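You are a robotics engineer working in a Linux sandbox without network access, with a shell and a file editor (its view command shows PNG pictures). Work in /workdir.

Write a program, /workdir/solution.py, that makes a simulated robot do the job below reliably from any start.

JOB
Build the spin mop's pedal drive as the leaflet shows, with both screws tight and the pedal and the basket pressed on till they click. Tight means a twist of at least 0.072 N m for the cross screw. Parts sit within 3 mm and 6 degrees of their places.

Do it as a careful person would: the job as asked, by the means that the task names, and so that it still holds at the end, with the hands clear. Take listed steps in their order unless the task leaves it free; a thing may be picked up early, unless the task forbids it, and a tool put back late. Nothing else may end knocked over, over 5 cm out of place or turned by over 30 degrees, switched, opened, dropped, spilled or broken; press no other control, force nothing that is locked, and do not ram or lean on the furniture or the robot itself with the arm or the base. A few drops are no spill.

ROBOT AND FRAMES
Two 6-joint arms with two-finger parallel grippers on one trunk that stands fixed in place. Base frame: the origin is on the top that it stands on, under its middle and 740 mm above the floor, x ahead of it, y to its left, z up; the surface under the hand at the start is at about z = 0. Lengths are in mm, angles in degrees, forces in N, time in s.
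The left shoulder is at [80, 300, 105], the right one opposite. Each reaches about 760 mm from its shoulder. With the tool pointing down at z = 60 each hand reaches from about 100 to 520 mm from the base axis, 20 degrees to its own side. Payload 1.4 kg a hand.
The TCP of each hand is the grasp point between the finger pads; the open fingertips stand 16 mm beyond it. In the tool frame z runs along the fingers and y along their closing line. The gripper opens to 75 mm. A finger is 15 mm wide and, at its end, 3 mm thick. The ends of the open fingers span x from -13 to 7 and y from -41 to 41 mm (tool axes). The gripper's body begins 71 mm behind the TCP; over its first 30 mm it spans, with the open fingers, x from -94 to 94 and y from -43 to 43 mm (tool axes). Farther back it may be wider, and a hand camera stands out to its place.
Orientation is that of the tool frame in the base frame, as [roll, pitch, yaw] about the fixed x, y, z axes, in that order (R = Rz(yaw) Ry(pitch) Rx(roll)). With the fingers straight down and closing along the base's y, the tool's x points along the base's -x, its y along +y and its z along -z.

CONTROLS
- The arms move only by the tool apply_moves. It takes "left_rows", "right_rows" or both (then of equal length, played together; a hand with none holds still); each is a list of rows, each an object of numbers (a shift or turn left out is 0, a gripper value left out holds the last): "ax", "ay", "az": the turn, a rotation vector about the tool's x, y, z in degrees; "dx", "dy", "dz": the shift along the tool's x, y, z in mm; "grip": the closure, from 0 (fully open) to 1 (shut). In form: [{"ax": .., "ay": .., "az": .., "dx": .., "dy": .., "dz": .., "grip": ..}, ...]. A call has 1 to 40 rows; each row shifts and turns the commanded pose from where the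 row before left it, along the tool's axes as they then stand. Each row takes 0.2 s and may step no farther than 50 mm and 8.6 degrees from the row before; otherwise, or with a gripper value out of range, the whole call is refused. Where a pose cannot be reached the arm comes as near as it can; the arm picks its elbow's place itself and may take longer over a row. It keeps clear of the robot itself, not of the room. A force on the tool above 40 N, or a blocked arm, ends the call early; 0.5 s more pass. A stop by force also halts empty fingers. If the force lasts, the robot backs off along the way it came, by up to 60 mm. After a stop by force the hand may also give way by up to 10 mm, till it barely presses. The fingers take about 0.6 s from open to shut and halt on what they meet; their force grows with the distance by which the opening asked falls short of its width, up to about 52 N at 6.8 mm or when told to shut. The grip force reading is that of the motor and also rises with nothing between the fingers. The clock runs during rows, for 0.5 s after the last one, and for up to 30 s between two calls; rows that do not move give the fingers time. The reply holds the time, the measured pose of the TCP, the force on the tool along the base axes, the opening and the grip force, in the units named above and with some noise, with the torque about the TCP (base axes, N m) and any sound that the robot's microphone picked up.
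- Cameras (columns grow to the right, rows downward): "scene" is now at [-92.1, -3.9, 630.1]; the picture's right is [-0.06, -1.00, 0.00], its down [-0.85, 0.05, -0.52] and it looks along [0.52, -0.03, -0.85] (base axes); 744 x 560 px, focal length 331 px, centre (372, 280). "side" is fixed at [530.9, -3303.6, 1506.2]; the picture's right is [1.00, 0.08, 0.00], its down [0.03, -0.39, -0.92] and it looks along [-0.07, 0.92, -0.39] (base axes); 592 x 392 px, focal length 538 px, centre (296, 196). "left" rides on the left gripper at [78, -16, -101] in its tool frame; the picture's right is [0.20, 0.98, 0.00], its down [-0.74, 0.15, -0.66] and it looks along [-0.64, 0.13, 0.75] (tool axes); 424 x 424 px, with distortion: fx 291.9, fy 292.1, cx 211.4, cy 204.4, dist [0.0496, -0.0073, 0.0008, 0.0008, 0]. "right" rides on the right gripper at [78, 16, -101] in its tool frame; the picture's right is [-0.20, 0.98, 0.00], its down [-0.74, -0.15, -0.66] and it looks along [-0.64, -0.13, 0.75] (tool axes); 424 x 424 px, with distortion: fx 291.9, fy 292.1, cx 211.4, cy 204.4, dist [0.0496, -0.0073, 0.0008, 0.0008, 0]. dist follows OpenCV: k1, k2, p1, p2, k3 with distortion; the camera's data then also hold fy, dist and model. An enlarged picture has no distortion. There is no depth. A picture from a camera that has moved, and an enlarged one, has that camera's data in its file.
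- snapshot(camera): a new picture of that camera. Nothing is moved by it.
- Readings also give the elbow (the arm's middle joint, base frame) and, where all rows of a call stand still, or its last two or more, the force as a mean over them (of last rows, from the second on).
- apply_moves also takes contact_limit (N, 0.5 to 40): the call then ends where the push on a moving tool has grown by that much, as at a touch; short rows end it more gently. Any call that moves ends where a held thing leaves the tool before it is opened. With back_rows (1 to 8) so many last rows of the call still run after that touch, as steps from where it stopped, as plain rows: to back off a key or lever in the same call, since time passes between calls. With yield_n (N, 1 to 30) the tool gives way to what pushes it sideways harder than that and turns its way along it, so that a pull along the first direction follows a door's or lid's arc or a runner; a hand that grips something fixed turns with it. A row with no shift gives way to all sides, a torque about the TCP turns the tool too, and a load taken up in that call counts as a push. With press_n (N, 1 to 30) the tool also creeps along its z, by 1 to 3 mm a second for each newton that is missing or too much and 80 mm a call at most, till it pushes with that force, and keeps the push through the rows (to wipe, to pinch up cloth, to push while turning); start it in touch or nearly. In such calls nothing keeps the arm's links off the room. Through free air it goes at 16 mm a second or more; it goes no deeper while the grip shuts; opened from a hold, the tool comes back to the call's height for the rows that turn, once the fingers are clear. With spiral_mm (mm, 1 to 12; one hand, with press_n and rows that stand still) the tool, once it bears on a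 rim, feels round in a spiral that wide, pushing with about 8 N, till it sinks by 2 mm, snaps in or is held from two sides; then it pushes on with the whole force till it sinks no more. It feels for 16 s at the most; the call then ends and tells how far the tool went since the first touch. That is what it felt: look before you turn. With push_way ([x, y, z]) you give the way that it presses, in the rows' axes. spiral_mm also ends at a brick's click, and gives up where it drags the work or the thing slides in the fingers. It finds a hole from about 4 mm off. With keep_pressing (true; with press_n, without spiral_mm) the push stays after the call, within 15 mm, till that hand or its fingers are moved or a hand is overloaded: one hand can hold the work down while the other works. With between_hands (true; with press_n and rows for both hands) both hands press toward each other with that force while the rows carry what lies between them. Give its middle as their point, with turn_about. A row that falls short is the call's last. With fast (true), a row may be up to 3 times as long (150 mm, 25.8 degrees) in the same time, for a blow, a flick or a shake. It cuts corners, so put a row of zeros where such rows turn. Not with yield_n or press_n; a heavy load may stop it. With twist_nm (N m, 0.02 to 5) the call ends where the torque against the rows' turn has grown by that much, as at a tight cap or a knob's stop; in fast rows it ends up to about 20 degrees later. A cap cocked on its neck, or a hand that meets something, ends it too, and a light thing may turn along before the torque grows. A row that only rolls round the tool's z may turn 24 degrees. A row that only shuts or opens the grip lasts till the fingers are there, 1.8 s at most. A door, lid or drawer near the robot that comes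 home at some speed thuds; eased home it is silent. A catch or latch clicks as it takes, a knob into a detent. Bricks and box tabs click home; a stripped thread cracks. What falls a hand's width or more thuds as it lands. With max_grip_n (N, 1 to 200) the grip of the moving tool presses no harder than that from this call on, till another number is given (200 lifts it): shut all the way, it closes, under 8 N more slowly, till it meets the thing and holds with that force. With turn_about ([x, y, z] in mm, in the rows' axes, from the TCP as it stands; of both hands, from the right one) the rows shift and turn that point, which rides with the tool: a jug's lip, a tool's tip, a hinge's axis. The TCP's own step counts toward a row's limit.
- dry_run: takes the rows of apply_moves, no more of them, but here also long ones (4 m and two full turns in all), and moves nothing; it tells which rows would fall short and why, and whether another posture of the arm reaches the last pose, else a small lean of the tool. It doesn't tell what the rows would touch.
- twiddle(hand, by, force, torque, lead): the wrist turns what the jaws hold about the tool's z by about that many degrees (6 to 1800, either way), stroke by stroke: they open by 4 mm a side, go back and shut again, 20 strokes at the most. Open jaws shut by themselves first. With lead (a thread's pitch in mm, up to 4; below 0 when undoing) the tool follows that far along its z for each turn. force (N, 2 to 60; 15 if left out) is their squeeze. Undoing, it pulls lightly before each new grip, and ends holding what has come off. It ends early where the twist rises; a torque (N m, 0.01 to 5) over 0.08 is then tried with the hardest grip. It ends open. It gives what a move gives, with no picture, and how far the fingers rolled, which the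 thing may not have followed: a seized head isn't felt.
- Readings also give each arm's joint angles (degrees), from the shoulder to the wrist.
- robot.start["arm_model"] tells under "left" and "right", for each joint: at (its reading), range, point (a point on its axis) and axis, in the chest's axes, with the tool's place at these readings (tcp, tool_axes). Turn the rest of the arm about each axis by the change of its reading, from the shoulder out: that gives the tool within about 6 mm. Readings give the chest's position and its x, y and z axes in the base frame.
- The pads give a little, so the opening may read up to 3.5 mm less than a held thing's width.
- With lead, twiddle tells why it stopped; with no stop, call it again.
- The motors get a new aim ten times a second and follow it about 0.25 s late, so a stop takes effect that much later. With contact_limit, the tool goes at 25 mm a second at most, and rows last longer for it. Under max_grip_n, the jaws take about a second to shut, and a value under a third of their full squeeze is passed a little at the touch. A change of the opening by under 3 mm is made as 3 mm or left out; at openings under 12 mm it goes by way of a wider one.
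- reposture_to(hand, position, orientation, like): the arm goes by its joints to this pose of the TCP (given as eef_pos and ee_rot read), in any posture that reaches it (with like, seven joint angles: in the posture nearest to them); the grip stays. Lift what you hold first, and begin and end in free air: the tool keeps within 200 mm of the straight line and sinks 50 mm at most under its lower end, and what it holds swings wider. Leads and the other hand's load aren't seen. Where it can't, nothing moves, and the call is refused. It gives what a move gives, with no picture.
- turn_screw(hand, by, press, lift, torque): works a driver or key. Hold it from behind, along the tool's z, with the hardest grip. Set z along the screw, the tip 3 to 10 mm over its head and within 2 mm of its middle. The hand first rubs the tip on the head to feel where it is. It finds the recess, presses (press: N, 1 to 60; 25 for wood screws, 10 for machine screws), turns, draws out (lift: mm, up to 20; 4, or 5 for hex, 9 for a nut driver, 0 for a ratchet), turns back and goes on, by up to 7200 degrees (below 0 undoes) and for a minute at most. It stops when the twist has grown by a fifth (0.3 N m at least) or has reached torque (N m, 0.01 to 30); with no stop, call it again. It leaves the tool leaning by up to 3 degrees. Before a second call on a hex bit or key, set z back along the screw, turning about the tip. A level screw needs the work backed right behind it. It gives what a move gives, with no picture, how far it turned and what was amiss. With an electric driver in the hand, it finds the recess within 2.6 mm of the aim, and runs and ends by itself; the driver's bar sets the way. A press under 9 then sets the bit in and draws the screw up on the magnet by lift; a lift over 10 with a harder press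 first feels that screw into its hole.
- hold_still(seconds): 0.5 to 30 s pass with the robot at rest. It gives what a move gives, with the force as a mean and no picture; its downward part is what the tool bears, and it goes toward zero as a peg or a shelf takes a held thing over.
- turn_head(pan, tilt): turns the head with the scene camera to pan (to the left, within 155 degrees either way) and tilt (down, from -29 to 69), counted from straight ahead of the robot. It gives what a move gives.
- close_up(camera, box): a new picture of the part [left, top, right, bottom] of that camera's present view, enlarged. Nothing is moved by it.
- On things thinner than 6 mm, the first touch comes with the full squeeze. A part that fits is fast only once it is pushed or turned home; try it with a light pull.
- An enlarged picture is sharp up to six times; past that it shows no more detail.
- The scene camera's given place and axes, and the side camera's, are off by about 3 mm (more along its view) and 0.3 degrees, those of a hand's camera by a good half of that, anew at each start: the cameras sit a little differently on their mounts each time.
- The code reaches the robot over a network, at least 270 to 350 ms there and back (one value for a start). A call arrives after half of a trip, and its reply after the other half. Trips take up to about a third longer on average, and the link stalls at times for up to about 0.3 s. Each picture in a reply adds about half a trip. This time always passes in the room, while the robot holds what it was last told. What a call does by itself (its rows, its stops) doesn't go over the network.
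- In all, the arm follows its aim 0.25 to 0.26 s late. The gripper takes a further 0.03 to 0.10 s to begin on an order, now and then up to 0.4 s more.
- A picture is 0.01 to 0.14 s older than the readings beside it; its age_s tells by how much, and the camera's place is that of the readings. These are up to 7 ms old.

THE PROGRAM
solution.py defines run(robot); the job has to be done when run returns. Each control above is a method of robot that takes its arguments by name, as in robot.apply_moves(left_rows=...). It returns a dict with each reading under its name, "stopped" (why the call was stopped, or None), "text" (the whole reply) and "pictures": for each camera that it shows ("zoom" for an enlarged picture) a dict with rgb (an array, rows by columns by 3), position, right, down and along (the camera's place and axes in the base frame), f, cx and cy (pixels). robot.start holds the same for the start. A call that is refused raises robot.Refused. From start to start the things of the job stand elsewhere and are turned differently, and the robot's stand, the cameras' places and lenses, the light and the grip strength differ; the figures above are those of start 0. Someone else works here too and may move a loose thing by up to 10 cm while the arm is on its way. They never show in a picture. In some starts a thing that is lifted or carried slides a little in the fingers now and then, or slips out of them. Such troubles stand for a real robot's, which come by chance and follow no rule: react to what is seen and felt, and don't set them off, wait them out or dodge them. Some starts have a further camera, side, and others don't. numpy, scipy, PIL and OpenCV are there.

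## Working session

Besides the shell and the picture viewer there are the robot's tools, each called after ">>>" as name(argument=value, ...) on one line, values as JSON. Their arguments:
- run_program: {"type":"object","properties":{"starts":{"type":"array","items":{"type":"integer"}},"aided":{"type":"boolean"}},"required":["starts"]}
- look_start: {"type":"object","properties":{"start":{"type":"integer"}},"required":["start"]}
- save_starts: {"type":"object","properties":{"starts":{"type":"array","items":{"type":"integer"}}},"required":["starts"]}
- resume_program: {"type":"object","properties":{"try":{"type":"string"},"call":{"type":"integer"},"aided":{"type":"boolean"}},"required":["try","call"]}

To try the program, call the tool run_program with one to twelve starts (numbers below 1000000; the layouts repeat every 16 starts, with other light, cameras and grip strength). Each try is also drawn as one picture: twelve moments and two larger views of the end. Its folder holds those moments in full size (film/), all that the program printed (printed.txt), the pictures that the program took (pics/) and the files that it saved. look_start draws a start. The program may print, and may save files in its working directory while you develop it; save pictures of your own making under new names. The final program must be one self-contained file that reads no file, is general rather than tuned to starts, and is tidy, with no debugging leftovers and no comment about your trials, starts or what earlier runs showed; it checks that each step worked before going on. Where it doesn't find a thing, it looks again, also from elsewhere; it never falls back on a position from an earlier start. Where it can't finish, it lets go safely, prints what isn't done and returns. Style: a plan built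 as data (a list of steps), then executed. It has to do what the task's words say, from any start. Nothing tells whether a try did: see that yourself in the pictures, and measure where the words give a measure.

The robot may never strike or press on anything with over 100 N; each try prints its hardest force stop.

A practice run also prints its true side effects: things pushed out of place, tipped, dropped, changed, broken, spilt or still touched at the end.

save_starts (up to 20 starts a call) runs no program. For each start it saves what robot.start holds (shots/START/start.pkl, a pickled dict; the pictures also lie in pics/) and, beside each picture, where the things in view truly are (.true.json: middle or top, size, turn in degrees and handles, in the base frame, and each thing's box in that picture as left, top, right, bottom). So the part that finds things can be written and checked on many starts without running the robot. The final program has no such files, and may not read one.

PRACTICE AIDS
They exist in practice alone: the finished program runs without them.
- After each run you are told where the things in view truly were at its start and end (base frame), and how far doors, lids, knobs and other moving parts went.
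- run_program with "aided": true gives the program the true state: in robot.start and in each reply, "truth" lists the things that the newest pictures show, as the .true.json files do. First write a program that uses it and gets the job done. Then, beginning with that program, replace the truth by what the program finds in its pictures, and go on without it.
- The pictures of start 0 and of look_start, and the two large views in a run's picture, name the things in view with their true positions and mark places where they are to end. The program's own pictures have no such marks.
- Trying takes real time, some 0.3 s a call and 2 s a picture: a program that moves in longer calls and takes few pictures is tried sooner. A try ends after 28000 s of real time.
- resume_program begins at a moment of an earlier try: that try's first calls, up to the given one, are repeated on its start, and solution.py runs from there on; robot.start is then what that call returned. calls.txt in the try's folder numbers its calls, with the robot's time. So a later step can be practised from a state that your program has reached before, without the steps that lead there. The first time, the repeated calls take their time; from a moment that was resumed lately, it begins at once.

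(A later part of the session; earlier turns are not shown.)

```bash
cd /workdir && wc -l src/*.py && cat src/d_parts.py | head -200
```

```text
   114 src/a_base.py
    61 src/b_kin.py
   126 src/c_shape.py
   224 src/d_parts.py
   301 src/e_see.py
    95 src/f_body.py
   103 src/g_model.py
   257 src/h_arm.py
   340 src/i_bench.py
   178 src/j_move.py
   123 src/k_hand.py
   180 src/l_hand.py
   342 src/m_job.py
   246 src/n_screw.py
    86 src/o_work.py
    32 src/y_plan.py
    11 src/z_run.py
  2819 total
# ---------------------------------------------------------------- the things of the job
# Each has its origin in the middle of its underside, the spring in its very middle. The housing's tongue points along -y.

FLOOR, WALL_TOP, INNER_WALL, CHANNEL_X, AXLE_Y = 4.0, 12.0, 44.6, -49.85, 2.05
PINS = {"white gear": -31.13, "yellow gear": 16.86, "spindle": 59.9}
POSTS = [(-74.25, 34.1), (-74.25, -34.1)]
COVER_SEAT, COVER_TOP, PEG, SQUARE_PHASE = 12.9, 25.1, (-0.25, -42.0), radians(15)
PRESSED_AT = {"pedal": 16.0, "basket": 22.4}
SCREW_SHANK, SCREW_LENGTH, SCREW_LYING, SPRING_ON_REST = 14.0, 18.0, radians(80), 11.6
CARD = shift(y=-94) @ spin(radians(-27), 0)


def housing_shape():
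    solids = [box(-86, 86, -47, 47, 0, FLOOR), box(-61.85, -37.9, -105.2, -47, 0, FLOOR)]
    solids += [box(*outline, FLOOR, WALL_TOP) for outline in (
        (-86, 86, 44.6, 47), (83.55, 86, -47, 44.6), (-86, -83.55, -47, 44.6), (-83.55, -59.35, -47, -44.6),
        (-40.35, 83.55, -47, -44.6))]
    solids += [box(*outline, FLOOR, 9) for outline in (
        (-61.85, -59.35, -105.2, 44.6), (-40.35, -37.9, -105.2, -20.4), (-59.35, -40.35, -105.2, -102.7),
        (-45.65, -43.05, 20.4, 44.6))]
    solids += [cone(x, y, 6, 6, FLOOR, 35.1) for x, y in POSTS]
    for x, top in zip(PINS.values(), (31.5, 31.5, 26.5)):
        solids += [cone(x, AXLE_Y, 2.72, 2.72, FLOOR, top - 1.5), cone(x, AXLE_Y, 2.72, 1.5, top - 1.5, top)]
    return Shape(solids, "teal", 1.5, [edge for x, y in POSTS for edge in hole(x, y, 35.1, 2.5)])


def cover_shape():
    boss = PINS["spindle"], AXLE_Y
    solids = [box(-86, 86, -47, 47, 0, COVER_TOP), box(-25.65, 13.35, -5.5, 9.5, COVER_TOP, 35.2),
              cone(*boss, 14, 14, COVER_TOP, 37, 40)]
    return Shape(solids, "teal", 1.5, hole(*boss, 37, 7.1, 32) + [edge for x, y in POSTS for edge in hole(x, y, COVER_TOP, 2.87)])


def bar_shape():
    outline, peg = tooth(2.41, 8.1, (1.9, 1.95, 0.55)), shift(*PEG)
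    solids = [box(-8.5, 2.41, -57, 57, 0, 9.55), box(2.41, 8.23, -57, -0.57, 0, 9.55),
              box(-3.95, 3.95, -3.95, 3.95, 9.55, 16.5, frame=peg), Solid(square(3.95), square(3.2), 16.5, 18.3, frame=peg)]
    return Shape(solids + [Solid(outline, outline, 0, 8.9, frame=shift(y=10.25 + 7.85 * k)) for k in range(6)], "black", 1.2)


def spring_shape(phase=0.0):
    t = np.linspace(-3.5, 3.5, 113)
    along = np.interp(t, [-3.5, -2.85, 2.85, 3.5], [-13.8, -13.13, 13.13, 13.8])
    return Shape([], None, 0.7, wire(np.c_[5.1 * sin(2 * pi * t + phase), along, 5.1 * cos(2 * pi * t + phase)], 0.75))


def rest_shape():
    return Shape([box(-16, 16, -22, 22, 0, 5.5), box(6.45, 9.75, -20.2, 20.2, 5.5, 8.7), box(-9.75, -6.45, -20.2, 20.2, 5.5, 8.7)],
                 "wood", 1.0)


def yellow_shape():
    return Shape(gear(22, 0, 10) + gear(10, 10, 21.1) + [cone(0, 0, 8.1, 8.1, 21.1, 29, 32)], "yellow", 1.0, hole(0, 0, 29, 4.25))


def white_shape():
    return Shape(gear(28, 11.9, 20) + [cone(0, 0, 8.1, 8.1, 20, 29.1, 32)], "white", 1.0, hole(0, 0, 29.1, 4.25))


def spindle_shape():
    top = spin(SQUARE_PHASE)
    return Shape(gear(12, 0, 9.9) + [
        cone(0, 0, 6.39, 6.39, 9.9, 46, 32), cone(0, 0, 6.39, 4.6, 46, 47, 32), box(-4.19, 4.19, -4.19, 4.19, 47, 62.5, frame=top),
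        Solid(square(4.19), square(2.8), 62.5, 63.9, frame=top)], "red", 1.0)


def pedal_shape():
    inner, outer = bevelled(23.6, 14.5, 0.9), bevelled(25, 15.9, 1.5)
    ribs = [box(-21, 21, y - 1.27, y + 1.27, 13.8, 16) for y in 6.04 * (np.arange(4) - 1.5)]
    return Shape([Solid(inner, outer, 9.2, 10.6), Solid(outer, outer, 10.6, 12.4), Solid(outer, inner, 12.4, 13.8)] + ribs, "blue", 1.0)


def basket_shape():
    slope = np.tan(pi / 40)
    low, high = (np.array([[r - 2.4, (2.4 - r) * slope], [r, -r * slope], [r, r * slope], [r - 2.4, (r - 2.4) * slope]]) for r in (46.4, 61.9))
    wall = [Solid(low, high, 0, 62, edged=False, frame=spin(k * pi / 20)) for k in range(40)]
    rim = cone(0, 0, 46.4, 61.9, 0, 62, 60).edges + hole(0, 0, 62, 59.5, 60)
    return Shape(wall + [cone(0, 0, 46.4, 46.4, 0, 3, 40, edged=False), box(-7.7, 7.7, -7.7, 7.7, 3, 22.4)], "white", 2.0, rim)


def screw_shape():
    return Shape([cone(0, 0, 1.45, 2.45, 0, 0.8, 16), cone(0, 0, 2.45, 2.45, 0.8, SCREW_SHANK, 16),
                  cone(0, 0, 4.62, 4.62, SCREW_SHANK, 17, 20), cone(0, 0, 4.62, 3.73, 17, SCREW_LENGTH, 20)], None, 0.5,
                 hole(0, 0, SCREW_LENGTH, 2.96))


def block_shape():
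    return Shape([box(-36, 36, -20, 20, 0, 3), box(-28, 28, -13, 13, 3, 11)], "wood", 1.2, hole(-15, 0, 11, 2.6) + hole(15, 0, 11, 2.6))


def turned_solids(profile, section):
    return [Solid(r0 * section, r1 * section, z0, z1, SMOOTH, SMOOTH) for (z0, r0), (z1, r1) in zip(profile, profile[1:])]


def bit_shape(length=35):
    return Shape(turned_solids([(0, 0.7), (2.4, 2.7), (12, 3), (length, 3)], ring(0, 0, 1, 12)), "black", 0.6, hole(0, 0, 15.9, 3.05))


def driver_shape():
    profile = [(101.6, 7), (103.6, 10.7), (108.6, 13.1), (118.6, 12), (128.6, 11.9), (139.6, 15.2), (153.6, 15.9), (177, 16.3),
               (197, 14.9), (202, 10.8), (204.7, 7)]
    section = ring(0, 0, 1, 20) / norm(ring(0, 0, 1, 20), 2.5, axis=1, keepdims=True) * [0.93, 1]
    return Shape(turned_solids(profile, section) + bit_shape(16).solids, "handle", 1.5, flaw=3.0)


def leaflet_shape():
    return Shape([box(-210, 210, 0, 1, 0, 297, frame=CARD)], None, 4.0)


def slab(x0, x1, y0, y1, top, bottom=0):
    return box(x0, x1, y0, y1, bottom, top, edged=False)


def post(r, top, x=0, y=0, bottom=0):
    return cone(x, y, 1.04 * r, 1.04 * r, bottom, top, 8, edged=False)


TIP, PAD_X = 16.0, 1.0
FINGERTIP = np.array([PAD_X, 0, TIP])
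ANY_WAY, EITHER_WAY, ACROSS = tuple(range(0, 360, 15)), (0, 180), (90, 270)


@dataclass(eq=False)
class Grasp:
    """Where a thing is pinched, in its own frame; how far below that the fingertips may go; its width there; the turns
    of the closing line from its y, the tilts about that line and the leans about its y; the force; and the turns about
    its z through which it is to be swung at its goal. The angles are in degrees."""
    centre: tuple
    depth: float
    width: float
    yaws: tuple
    tilts: tuple = (0, 8, -8, 16, -16, 24, -24, 32, -32, -40, -47)
    leans: tuple = (0,)
    force: float = 30
    swings: tuple = (0,)

    @cached_property
    def poses(self):
        """The tool's poses in the thing's frame."""
        lean, yaw, tilt = radians(list(product(self.leans, self.yaws, self.tilts))).T
        depth = (self.depth - 5 * np.abs(sin(tilt))) / cos(tilt)
        return pose(turn(1, lean) @ turn(2, yaw) @ turn(1, tilt) @ DOWN, self.centre) @ shift(-PAD_X, 0, depth - TIP)


class HeadGrasp(Grasp):
    """A lying screw, pinched by the very ends of the fingers. Its tilts are to the sides."""

    @cached_property
    def poses(self):
        lean, yaw, tilt = radians(list(product(self.leans, self.yaws, self.tilts))).T
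        skew, slant = wrap(yaw, pi), np.clip((lean + SCREW_LYING) / 0.35, -1, 1)
        turned = turn(1, -SCREW_LYING) @ turn(2, skew) @ turn(0, tilt) @ turn(1, lean + SCREW_LYING) @ turn(2, yaw - skew) @ DOWN
        return pose(turned, self.centre) @ shift(slant * cos(yaw - skew) - 1.5, 0, 3.2 - 0.3 * np.abs(slant) - 6 * np.abs(tilt) - TIP)


@dataclass
class Kind:
    """A thing's shape, the turn after which it looks the same, the rough solids that the hands keep clear of,
    its grasps (all but the first only serve to move it about the table), how it lies on the table, into how many
    turns that look nearly alike its period falls, the merit that a fit must have for it to count as found, how
    costly a hold may be before it is rather laid down on the way, and by how many degrees it may lean after a fall."""
    shape: Shape
    period: float
    blocks: list
    grasps: list = ()
    lie: np.ndarray = field(default_factory=lambda: np.eye(4))
    twins: int = 1
    least: float = 0.72
    patience: float = 9.0
    leans: tuple = (0, 18, 38)

    def resting(self, T):
        """The pose near T in which it lies on the table."""
        return levelled(T @ inv(self.lie)) @ self.lie

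    @cached_property
    def hull(self):
        """Points all over the rough solids."""
        return np.concatenate([np.r_[s.corners, (s.corners + np.roll(s.corners, 1, 0)) / 2] for s in self.blocks])

    @cached_property
    def footprint(self):
        """Points all over the ground that it takes as it lies."""
        corners = carry(self.lie, self.hull)
        grid = np.mgrid[-120:121:12.0, -120:121:12.0, 0:1].reshape(3, -1).T
        under = carry(inv(self.lie), grid)
        below = np.any([solid.hides(under, np.tile(self.lie[2, :3], (len(under), 1))) for solid in self.blocks], axis=0)
        return np.r_[under[below], self.hull[cv2.convexHull(corners[:, :2].astype(np.float32), returnPoints=False)[:, 0]]]


def kinds():
    housing, cover, rest, block = housing_shape(), cover_shape(), rest_shape(), block_shape()
    handle = Grasp((0, 0, 163), 11.5, 32.2, EITHER_WAY, leans=(-85.6,), force=200)
    head = HeadGrasp((0, 0, 15.5), 0, 9.2, EITHER_WAY, (0,), (-38, -42, -46, -54, -63, -72, -80), force=45)
    askew = replace(head, yaws=(0, 25, -25, 180, 205, 155), tilts=(0, 12, -12), leans=tuple(range(-120, -39, 10)))
    return {
        "housing": Kind(housing, 2 * pi, housing.solids[:11] + [post(6, 35.1, *at) for at in POSTS]
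                        + [post(2.7, 31.5, x, AXLE_Y) for x in PINS.values()],
                        [Grasp((PINS["yellow gear"], AXLE_Y, 21), 7, 5.4, ANY_WAY, force=52)]),
        "cover": Kind(cover, 2 * pi, cover.solids[:2] + [post(14, 37, PINS["spindle"], AXLE_Y)],
```

```bash
cd /workdir && cat dev/build.py && cat dev/m3.py && cat dev/m17.py && cat dev/dry.sh && ls dev | head -150 | tr '\n' ' '
```

```text
"""build.py [dev main file] [try state-label]   (no args: the final program)"""
import sys,glob,pickle,base64,zlib
src='\n\n'.join(open(f).read().strip('\n')+'\n' for f in sorted(glob.glob('/workdir/src/[a-z]_*.py')))
if len(sys.argv)>1:
    src+='\n\n'+open('/workdir/dev/hook.py').read()+'\n_BLOB = None\n'
    src+='_STARTS = '+repr({tuple(map(float,pickle.load(open(f,'rb'))['pictures']['scene']['position'])):int(f.split('/')[-2]) for f in glob.glob('/workdir/shots/*/start.pkl')})+'\n'
    if len(sys.argv)>2:
        sys.path.insert(0,'/workdir/dev'); import util; blob=util.load(sys.argv[2])['states'][sys.argv[3]]
        src+=f"_LABEL = {sys.argv[3]!r}\n_BLOB = _zl.decompress(_b64.b64decode({base64.b64encode(zlib.compress(blob))!r}))\n"
        print('resume at call',pickle.loads(blob)['n'])
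    src+=open('/workdir/dev/'+sys.argv[1]).read()+'\nrun = _guard(run)\n'
compile(src,'solution.py','exec'); open('/workdir/solution.py','w').write(src)
def rel(b,step):
    x=b.offset(step); return np.r_[x[:3],degrees(x[3:])].round(1)
def tru(b,cam,screw):
    if not _Dev.last: return ''
    T=_Dev.last; c=[t for t in T if t['name']=='gear cover']; s=[t for t in T if t['name'].startswith('cross screw') and 'driver' not in t['name'] and norm(np.array(t['centre'][:2])-screw.middle[:2])<30]
    return (s and c and round((s[0]['yaw']-c[0]['yaw'])%360)),c and c[0]['yaw'],s and s[0]['centre']
def run(robot):
    first=0
    if _BLOB: b=_restore(Worker,robot,_BLOB); first=int(_LABEL.split()[0]) if _LABEL[0].isdigit() else _FIRST
    else: b=Worker(robot,PLAN); b.get_ready()
    b.ATTEMPTS=_ATTEMPTS
    try:
        for k,step in list(enumerate(PLAN))[first:]:
            if k in _SKIP: continue
            _dump(b,f'{k} {step.part}')
            b.perform(step)
        _dump(b,'end'); print('ALL DONE')
    except Trouble as t: print('GAVE UP at',k,t); say('GAVE UP',t)
    b.wind_up()
_ATTEMPTS=3; _SKIP=(); _FIRST=0
def rel(b,step):
    x=b.offset(step); return np.r_[x[:3],degrees(x[3:])].round(1)
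def tru(b,cam,screw):
    if not _Dev.last: return ''
    T=_Dev.last; c=[t for t in T if t['name']=='gear cover']; s=[t for t in T if t['name'].startswith('cross screw') and 'driver' not in t['name'] and norm(np.array(t['centre'][:2])-screw.middle[:2])<30]
    return (s and c and round((s[0]['yaw']-c[0]['yaw'])%360)),c and c[0]['yaw'],s and s[0]['centre']

def run(robot):
    n=_STARTS.get(tuple(map(float,robot.start['pictures']['scene']['position'])),100); say('start',n); _Dev.cap=1200; _Dev.wall=55
    b=Worker(robot,PLAN); b.get_ready(); b.ATTEMPTS=4
    steps=[0,1,4,6,14,15] if n in (5,6,9,10,12) else [0,1,4,6,15,14] if n==13 else [0,6,7,9,11,13] if n in (0,1,3) else [0,6,8,10,12,13]
    if n in (6,10):
        push=Arm.push; Arm.push=lambda s,*a: None if s.load else push(s,*a)
    for k in steps:
        step=PLAN[k]
        if step.mate=='yellow gear' or k==2 and 1 not in steps: step=replace(step,mate=None)
        _dump(b,f'{k} {step.part}')
        try:
            if (n,k) in ((1,7),(12,6)): b.slide_work(step); say('SLID')
            b.perform(step)
        except Trouble as t:
            print('GAVE UP at',k,t); say('GAVE UP',t); b.wind_up()
            if k in (6,7,8): break
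    _dump(b,'end'); print('END'); b.wind_up()
#!/bin/bash
cd /workdir; python dev/dry.py 0 1 2 3 4 5 6 7 > dev/d1.txt 2>&1 & python dev/dry.py 8 9 10 11 12 13 14 15 > dev/d2.txt 2>&1; wait
cat dev/d1.txt dev/d2.txt | grep -v "made up\| stay " | uniq -c | sed -E 's/([0-9]\.[0-9]{1})[0-9]+/\1/g; s/  +/ /g; s/^ 1 //; s/ cpu .*//' | cut -c1-230 | head -60
ba.py bp.py build.py c.py cal.pkl cal.py d1.txt d2.txt dry.py dry.sh dry2.py e1.py e2.py e3.py e4.py e5.py e6.py ed1.py ed2.py ed3.py ed4.py ed5.py ed6.py ed7.py fit64.npy fr.py geo.py hook.py kc.py kc2.py kin0.py lg.sh lib.py m1.py m10.py m11.py m12.py m13.py m14.py m15.py m16.py m17.py m18.py m19.py m2.py m3.py m4.py m5.py m6.py m7.py m8.py m9.py mem.py parts.pkl parts.py parts2.pkl parts2.py parts3.pkl parts3.py plan.py poses.pkl poses2.pkl probe.npz rt.py s1.py s2.py s3.py s4.py s5.py s6.py s7.py s8.py simtest.py sub.py t1.py t10.py t11.py t12.py t13.py t14.py t15.py t16.py t17.py t18.py t19.py t2.py t20.py t22.py t23.py t24.py t25.py t26.py t3.py t30.py t31.py t32.py t33.py t34.py t35.py t36.py t37.py t4.py t40.py t41.py t42.py t43.py t44.py t45.py t46.py t47.py t48.py t5.py t50.py t51.py t52.py t53.py t54.py t55.py t56.py t57.py t58.py t59.py t6.py t60.py t61.py t62.py t63.py t64.py t65.py t7.py t8.py t9.py tr.py util.py v.py 
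```

```bash
cd /workdir && sed -n 200,224p src/d_parts.py && cat src/h_arm.py
```

```text
        "cover": Kind(cover, 2 * pi, cover.solids[:2] + [post(14, 37, PINS["spindle"], AXLE_Y)],
                      [Grasp((-4, 2, 30.5), 4.2, 15, EITHER_WAY, force=40), Grasp((PINS["spindle"], AXLE_Y, 32), 5.7, 28, ANY_WAY, force=52)]),
        "basket": Kind(basket_shape(), pi / 2, [cone(0, 0, 50, 65, 0, 62, 8, edged=False)],
                       [Grasp((0, 0, 18), 6, 15.4, EITHER_WAY + ACROSS, (-8, -14, -20, -26), force=52)]),
        "white gear": Kind(white_shape(), pi / 14, [post(37.4, 20), post(8.1, 29)], [Grasp((0, 0, 25), 3.8, 16.2, ANY_WAY)]),
        "yellow gear": Kind(yellow_shape(), pi, [post(29.9, 10), post(14.9, 21.1), post(8.1, 29)],
                            [Grasp((0, 0, 25.5), 3.4, 16.2, ANY_WAY)], twins=11),
        "spindle": Kind(spindle_shape(), pi / 2, [post(17.3, 10), post(6.4, 64)], [Grasp((0, 0, 39), 8, 12.8, ANY_WAY)],
                        twins=3, leans=(0, 25, 80, 103)),
        "bar": Kind(bar_shape(), 2 * pi, [slab(-8.5, 8.2, -57, 57, 9.6), post(5, 18.3, *PEG)], [Grasp((-0.13, -15, 7), 2.7, 16.7, ACROSS)]),
        "pedal": Kind(pedal_shape(), pi, [slab(-25, 25, -16, 16, 16)],
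                      [Grasp((0, 0, 11.5), 7.5, 31.8, EITHER_WAY, force=52), Grasp((0, 0, 11.5), 7.5, 50, ACROSS)]),
        "rest": Kind(rest, pi, rest.solids),
        "block": Kind(block, pi, block.solids),
        "screwdriver": Kind(driver_shape(), 2 * pi, [slab(-15, 15, -17, 17, 205, 102), slab(-3, 3, -5, 5, 102)],
                            [replace(handle, yaws=(0,), swings=(52, 26, 0, -26, -52)), handle], shift(-102, 0, 3) @ spin(radians(85.6), 1), least=0.58),
        "spring": Kind(spring_shape(), pi, [slab(-6, 6, -14.5, 14.5, 6, -6)],
                       [Grasp((0, 0, 0), 2.6, 11.7, ACROSS, force=15), Grasp((0, 0, 1.5), 3.5, 29, EITHER_WAY, force=8)],
                       shift(z=5.85), patience=40),
        "screw": Kind(screw_shape(), 2 * pi, [post(4.6, SCREW_LENGTH)],
                      [head, askew, replace(askew, centre=(0, 0, 9), width=SCREW_LENGTH, yaws=ACROSS, tilts=(0,))],
                      shift(z=3.6) @ spin(SCREW_LYING, 1) @ shift(z=-9)),
        "leaflet": Kind(leaflet_shape(), 2 * pi, [Solid(rect(-215, 215, -99, 97), rect(-215, 215, 38, 97), 0, 270, edged=False),
                                                  slab(-2000, 2000, 105, 500, 2000)]),
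    }
# ---------------------------------------------------------------- moving an arm

class Arm:
    """One arm. 'q' is what its joints read, 'goal' what they should and 'aim' what they were last told; poses are
    true ones, by the calibration. The joints stick: each stops short by a lag, which is learnt for both directions and added to the next order.
    'station' holds the postures in which it works while the other arm moves; without one it is folded up for that.
    'banned' lists the postures that the robot has refused it, and 'pressed' is the thing whose click it listens for."""
    STIFFNESS = 1000 * np.array([80, 80, 80, 10, 10, 10.0])
    LAG = radians([[-0.22, -0.43, -0.3, -0.19, -0.37, -0.28], [0.22, 0.65, 0.35, 0.21, 0.33, 0.3]])

    def __init__(self, robot, hand, model):
        self.robot, self.hand, self.model = robot, hand, model
        self.lag, self.creep = self.LAG.copy(), self.LAG - self.LAG.mean(0)
        self.q, self.aim, self.goal, self.slack = None, None, None, np.zeros(6)
        self.load, self.grasp, self.squeeze, self.station, self.pressed, self.banned = None, None, None, None, None, []
        self.read(robot.start)

    def read(self, reply):
        q = solve_joints(foot_of(self.hand), read_pose(reply, self.hand))
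        if self.q is not None:
            self.slack = np.clip(self.slack - (q - self.q) / radians(0.13), -1, 1)
        self.q, self.width, self.reply = q, reply[self.hand + "_width"], reply
        if self.pressed and any(sound in str(reply.get("heard")) for sound in ("snap", "click")):
            self.pressed.fast = True

    @property
    def frames(self):
        return self.model.frames(self.hand, self.q, self.slack)

    @property
    def pose(self):
        return self.frames[-1]

    @property
    def force(self):
        return np.array(self.reply[self.hand + "_contact_force"])

    @property
    def guarded(self):
        """Whether the robot keeps the arm from coming nearer to its body."""
        return "robot's body" in self.reply["text"] or self.reply.get(f"{self.hand} joints allow a turn about the tool's z of") == [0, 0]

    def twist(self, point):
        """The torque on the tool, in N m, about the vertical through a point."""
        return self.reply[self.hand + "_wrist_torque"][2] + np.cross(self.pose[:3, 3] - point, self.force)[2] / 1000

    def joints_for(self, T):
        """What the joints read when the tool has gone from here to the poses T."""
        true = solve_joints(self.model.foot(self.hand), T)
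        travel = true - self.q - self.model.offsets(self.hand, self.slack)
        return true - self.model.offsets(self.hand, np.clip(self.slack - travel / radians(0.03), -1, 1))

    def levers(self, point, frames=None):
        """How a point that rides with the tool moves with each joint."""
        return np.array([np.cross(F[:3, axis], point - F[:3, 3]) for F, axis in zip(frames or self.frames, AXES)]).T

    def anchor(self):
        """Tells the arm to be where it is, so that the aim is known."""
        self.aim, place = self.q, {key: self.reply[f"{self.hand}_{name}"] for key, name in (("position", "eef_pos"), ("orientation", "ee_rot"))}
        with suppress(self.robot.Refused):
            self.read(self.robot.reposture_to(hand=self.hand, **place))

    def rows_for(self, aims):
        """The rows that lead through these aims of the joints."""
        if self.aim is None:
            self.anchor()
        poses = chain(foot_of(self.hand), np.r_[[self.aim], aims])[-1]
        steps = to_twist(inv(poses[:-1]) @ poses[1:]) * [1, 1, 1, 180 / pi, 180 / pi, 180 / pi]
        return [dict(zip(("dx", "dy", "dz", "ax", "ay", "az"), step)) for step in steps.tolist()]

    def first_refused(self, path):
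        """The number of the first posture of a path that the robot says it would not take; None if it would take all."""
        with suppress(self.robot.Refused):
            short = re.search(r"fall short: row (\d+)", self.robot.dry_run(**{self.hand + "_rows": self.rows_for(path)})["text"])
            return short and int(short[1]) - 1

    def send(self, aims, width=None, **options):
        """Plays rows through these aims of the joints. Tells whether all of them ran."""
        rows = self.rows_for(aims)
        sizes = norm(np.reshape([list(row.values()) for row in rows], (-1, 2, 3)), axis=2) / [49.5, 8.5]
        long = np.flatnonzero(sizes.max(1) > (3 if "fast" in options else 1))
        if len(long):
            return self.send(np.insert(aims, long, (np.r_[[self.aim], aims][long] + aims[long]) / 2, axis=0), width, **options)
        if width is not None:
            rows = [dict(row, grip=float(np.clip(1 - width / 75, 0, 1))) for row in rows]
        for first in range(0, len(rows), 40):
            self.read(self.robot.apply_moves(**{self.hand + "_rows": rows[first:first + 40]}, **options))
            self.banned += [self.q] * self.guarded
            if self.reply["stopped"] or self.guarded or any("out of reach" in key for key in self.reply):
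                self.aim = None
                return False
        self.aim = aims[-1]
        return True

    def glide(self, aim, rows):
        if self.aim is None:
            self.anchor()
        return self.send(np.linspace(self.aim, aim, rows + 1)[1:])

    def led(self, path):
        """The aims that make the joints follow a path; a joint that is to stay keeps its aim."""
        travel = np.diff(np.r_[[self.q], path], axis=0)
        ahead = np.cumsum(travel[::-1], axis=0)[::-1]
        way = np.tanh(np.where(np.abs(travel) > radians(0.1), travel, ahead[0]) / radians(0.06))
        aims = path - self.lag.mean(0) + way * (self.lag[1] - self.lag[0]) / 2
        return aims if self.aim is None else np.where(travel.any(0), aims, self.aim)

    def relax(self):
        """Stops pushing, by aiming each joint at where it is."""
        self.send(self.q[None] - self.lag.mean(0))

    def can_follow(self, path):
        """Whether a path keeps within the joints' ranges, or leaves them no further than the arm now does."""
        return leeway(path).min() >= min(0, leeway(self.q) - 0.005)

    def follow(self, path, width=None, free=True):
        """Moves along a path of joint readings. In free air the lags are learnt from where it ends."""
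        if not self.can_follow(path):
            raise Trouble(f"the {self.hand} hand cannot reach that far")
        self.goal, whole = path[-1], np.r_[[self.q], path]
        if not self.send(self.led(path), width):
            self.give_way(whole)
        self.learn((path[-1] - whole[max(len(path) - 3, 0)]) * free)

    def give_way(self, path):
        """Reports a stop on this path. Where the robot has kept the arm off its body, that first goes back a little."""
        why = "too near the body" if self.guarded else self.reply["stopped"] or "out of reach"
        if self.guarded:
            self.send(path[np.argmin(norm(path - self.q, axis=1))::-1][:7])
        raise Trouble(f"the {self.hand} arm was stopped: {why}")

    def learn(self, last):
        """Learns the lags of the joints that have just moved by 'last' in free air.
        A large surprise comes from a load or a drift of the aim, and so holds for both directions."""
        side = (last < 0).astype(int), np.arange(6)
        surprise = (np.abs(last) > radians(0.1)) * np.clip(self.q - self.aim - self.lag[side], -0.02, 0.02)
        usual = np.clip(surprise, -0.006, 0.006)
        self.lag[side] += 0.2 * usual
        self.lag += surprise - 0.85 * usual

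    def refresh(self):
        """Forgets the aim and the lags, which loads and contacts have shifted."""
        self.aim, self.lag = None, self.LAG.copy()

    def between(self, A, B, step):
        """Poses on the straight way from A to B, at most 'step' mm apart and closer at the end."""
        twist = to_twist(inv(A) @ B)
        n = int(max(norm(twist[:3]), 250 * norm(twist[3:])) / step) + 1
        return np.array([A @ from_twist(twist * k / n) for k in [*range(1, n), n - 0.4, n - 0.1, n]])

    def line(self, T, step=15, width=None, free=True):
        self.follow(self.joints_for(self.between(self.pose, T, step)), width, free)

    def lifted(self, T, height):
        """The posture from which the shoulder alone lets the tool down by this much, to the pose T."""
        q = self.joints_for(T)
        return q - np.eye(6)[1] * height / norm(T[:2, 3] - self.model.frames(self.hand, q)[1][:2, 3])

    def hover(self, T, height, step=8):
        """Goes to where the shoulder alone lets the tool down to the pose T, by about this height."""
        self.line(self.model.frames(self.hand, self.lifted(T, height), self.slack)[-1], step)
        if self.pose[2, 3] < T[2, 3] + height - 3:
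            self.rise(T[2, 3] + height - self.pose[2, 3])

    def trimmed(self, T, point, radius):
        """The posture, reached by shoulder and wrist alone, that has a point of the tool where the pose T has it and is
        turned alike about the vertical; and how far each joint's share of the way moves things within this radius."""
        q = self.q.copy()
        for _ in range(3):
            frames = self.model.frames(self.hand, q, self.slack)
            here = carry(frames[-1], point)
            levers = np.r_[self.levers(here, frames), [[radius * F[2, axis] for F, axis in zip(frames, AXES)]]]
            miss = np.r_[carry(T, point) - here, radius * yaw_of(T @ inv(frames[-1]))]
            joints = [1, 3, 4, 5] if abs(levers[3, 5]) > 20 else max([1, 3, 4], [1, 3, 5], key=lambda j: abs(np.linalg.det(levers[:3, j])))
            q[joints] += np.linalg.solve(levers[:len(joints), joints], miss[:len(joints)])
        return q, np.abs(q - self.q) * norm(levers, axis=0)

    def settle(self, T, point, radius=0.0, within=0.5):
        """Moves the wrist till the shoulder alone would let a point of the tool down to where the pose T has it.
        Small steps would only make a joint stick and jump, so one that is off backs away and creeps up anew."""
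        upper_arm = self.q[:3]
        for tries in range(9):
            self.goal, misses = self.trimmed(T, point, radius)
            off = (misses > within + 0.07 * tries) & (np.arange(6) > 2)
            if not off.any():
                break
            side = (self.levers(carry(self.pose, point))[2] > 0).astype(int), np.arange(6)
            before, aim = self.q, np.r_[upper_arm, (self.goal - off * self.creep[side])[3:]] - self.lag.mean(0)
            if not self.send(aim + np.outer([1, 1, 0.7, 0.45, 0.25, 0.1, 0], radians(1.2) * off * (2 * side[0] - 1))):
                self.give_way(before[None])
            self.creep[side] += 0.3 * off * np.clip(self.q - self.goal, -0.01, 0.01)
            self.learn((self.q - before) * ~off * (np.abs(self.q - before) > radians(0.3)))
        say('settled after', tries)

    def sink(self, T, point, patience=1.5):
        """Lets a point of the tool down by the shoulder alone, to the height that the pose T has it at, or till the
        shoulder has fallen behind by 'patience' degrees. Gives how far it has stayed above that height."""
        behind, shoulder = 0.0, self.q[1] - self.lag[0, 1] - radians(0.2)
        for _ in range(60):
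            here = carry(self.pose, point)
            above, lever = here[2] - carry(T, point)[2], -self.levers(here)[2, 1]
            if above < 0.8 or behind > radians(patience):
                break
            step = np.clip(0.7 * above / lever, radians(0.25), radians(0.6 + 100 / lever))
            aim = self.goal + np.clip(0.5 * (self.goal - self.q), -0.003, 0.003) - self.lag.mean(0)
            aim[1] = shoulder = shoulder + step
            if not self.glide(aim, 3):
                break
            moved = (here[2] - carry(self.pose, point)[2]) / lever
            behind = 0.0 if moved > 0.6 * step else behind + step - moved
        return carry(self.pose, point)[2] - carry(T, point)[2]

    def swoop(self, path, T, width):
        """Opens the fingers, hurries along a path and lets the tool down by the shoulder to the pose T."""
        drop = np.linspace(self.lifted(T, 11), self.joints_for(T) + radians(0.6) * np.eye(6)[1], 5)
        path = np.r_[path, [(path[-1] + drop[0]) / 2, drop[0]]]
        if not self.can_follow(np.r_[path, drop]):
            raise Trouble(f"the {self.hand} hand cannot reach that far")
        if not self.send(np.r_[[self.q - self.lag.mean(0)] * 2, self.led(path), drop[1:] - self.lag.mean(0)], width, fast=True):
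            self.give_way(path)

    def pushing(self, posture, point, force):
        """How far beyond a posture the joints must strive for the tool, held up there, to push down at this point of it and not lean."""
        frames = self.model.frames(self.hand, posture, self.slack)
        return -force * self.levers(carry(frames[-1], point), frames)[2] / self.STIFFNESS

    def push(self, posture, point, force):
        aim = posture - self.lag.mean(0) + self.pushing(posture, point, force)
        if leeway(aim) < 0 or not self.glide(aim, 4):
            raise Trouble(f"the {self.hand} arm cannot push there")

    def rise(self, height):
        """Lifts the tool by the shoulder alone."""
        goal = self.pose[2, 3] + height
        for more in (0, 1.5, 3, 4.5):
            angle = (goal + more - self.pose[2, 3]) / norm(self.levers(self.pose[:3, 3])[:, 1])
            self.follow(self.q - np.outer([0.4, 0.8, 1], np.eye(6)[1] * angle))
            if self.pose[2, 3] > goal - 1.5 - 0.1 * height:
                return

    @property
    def grips(self):
        """Whether the shut fingers stand as far apart as they should on the thing."""
        return -3.6 < self.width - self.grasp.width < 1.5

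    def check_grip(self):
        if not self.grips:
            raise Trouble(f"the {self.load.name} has slipped from the fingers")

    def set_fingers(self, width, squeeze=None):
        options = {} if squeeze in (None, self.squeeze) else {"max_grip_n": squeeze}
        self.squeeze = squeeze or self.squeeze
        if self.aim is None:
            self.anchor()
        self.send(self.aim[None], width, **options)
```

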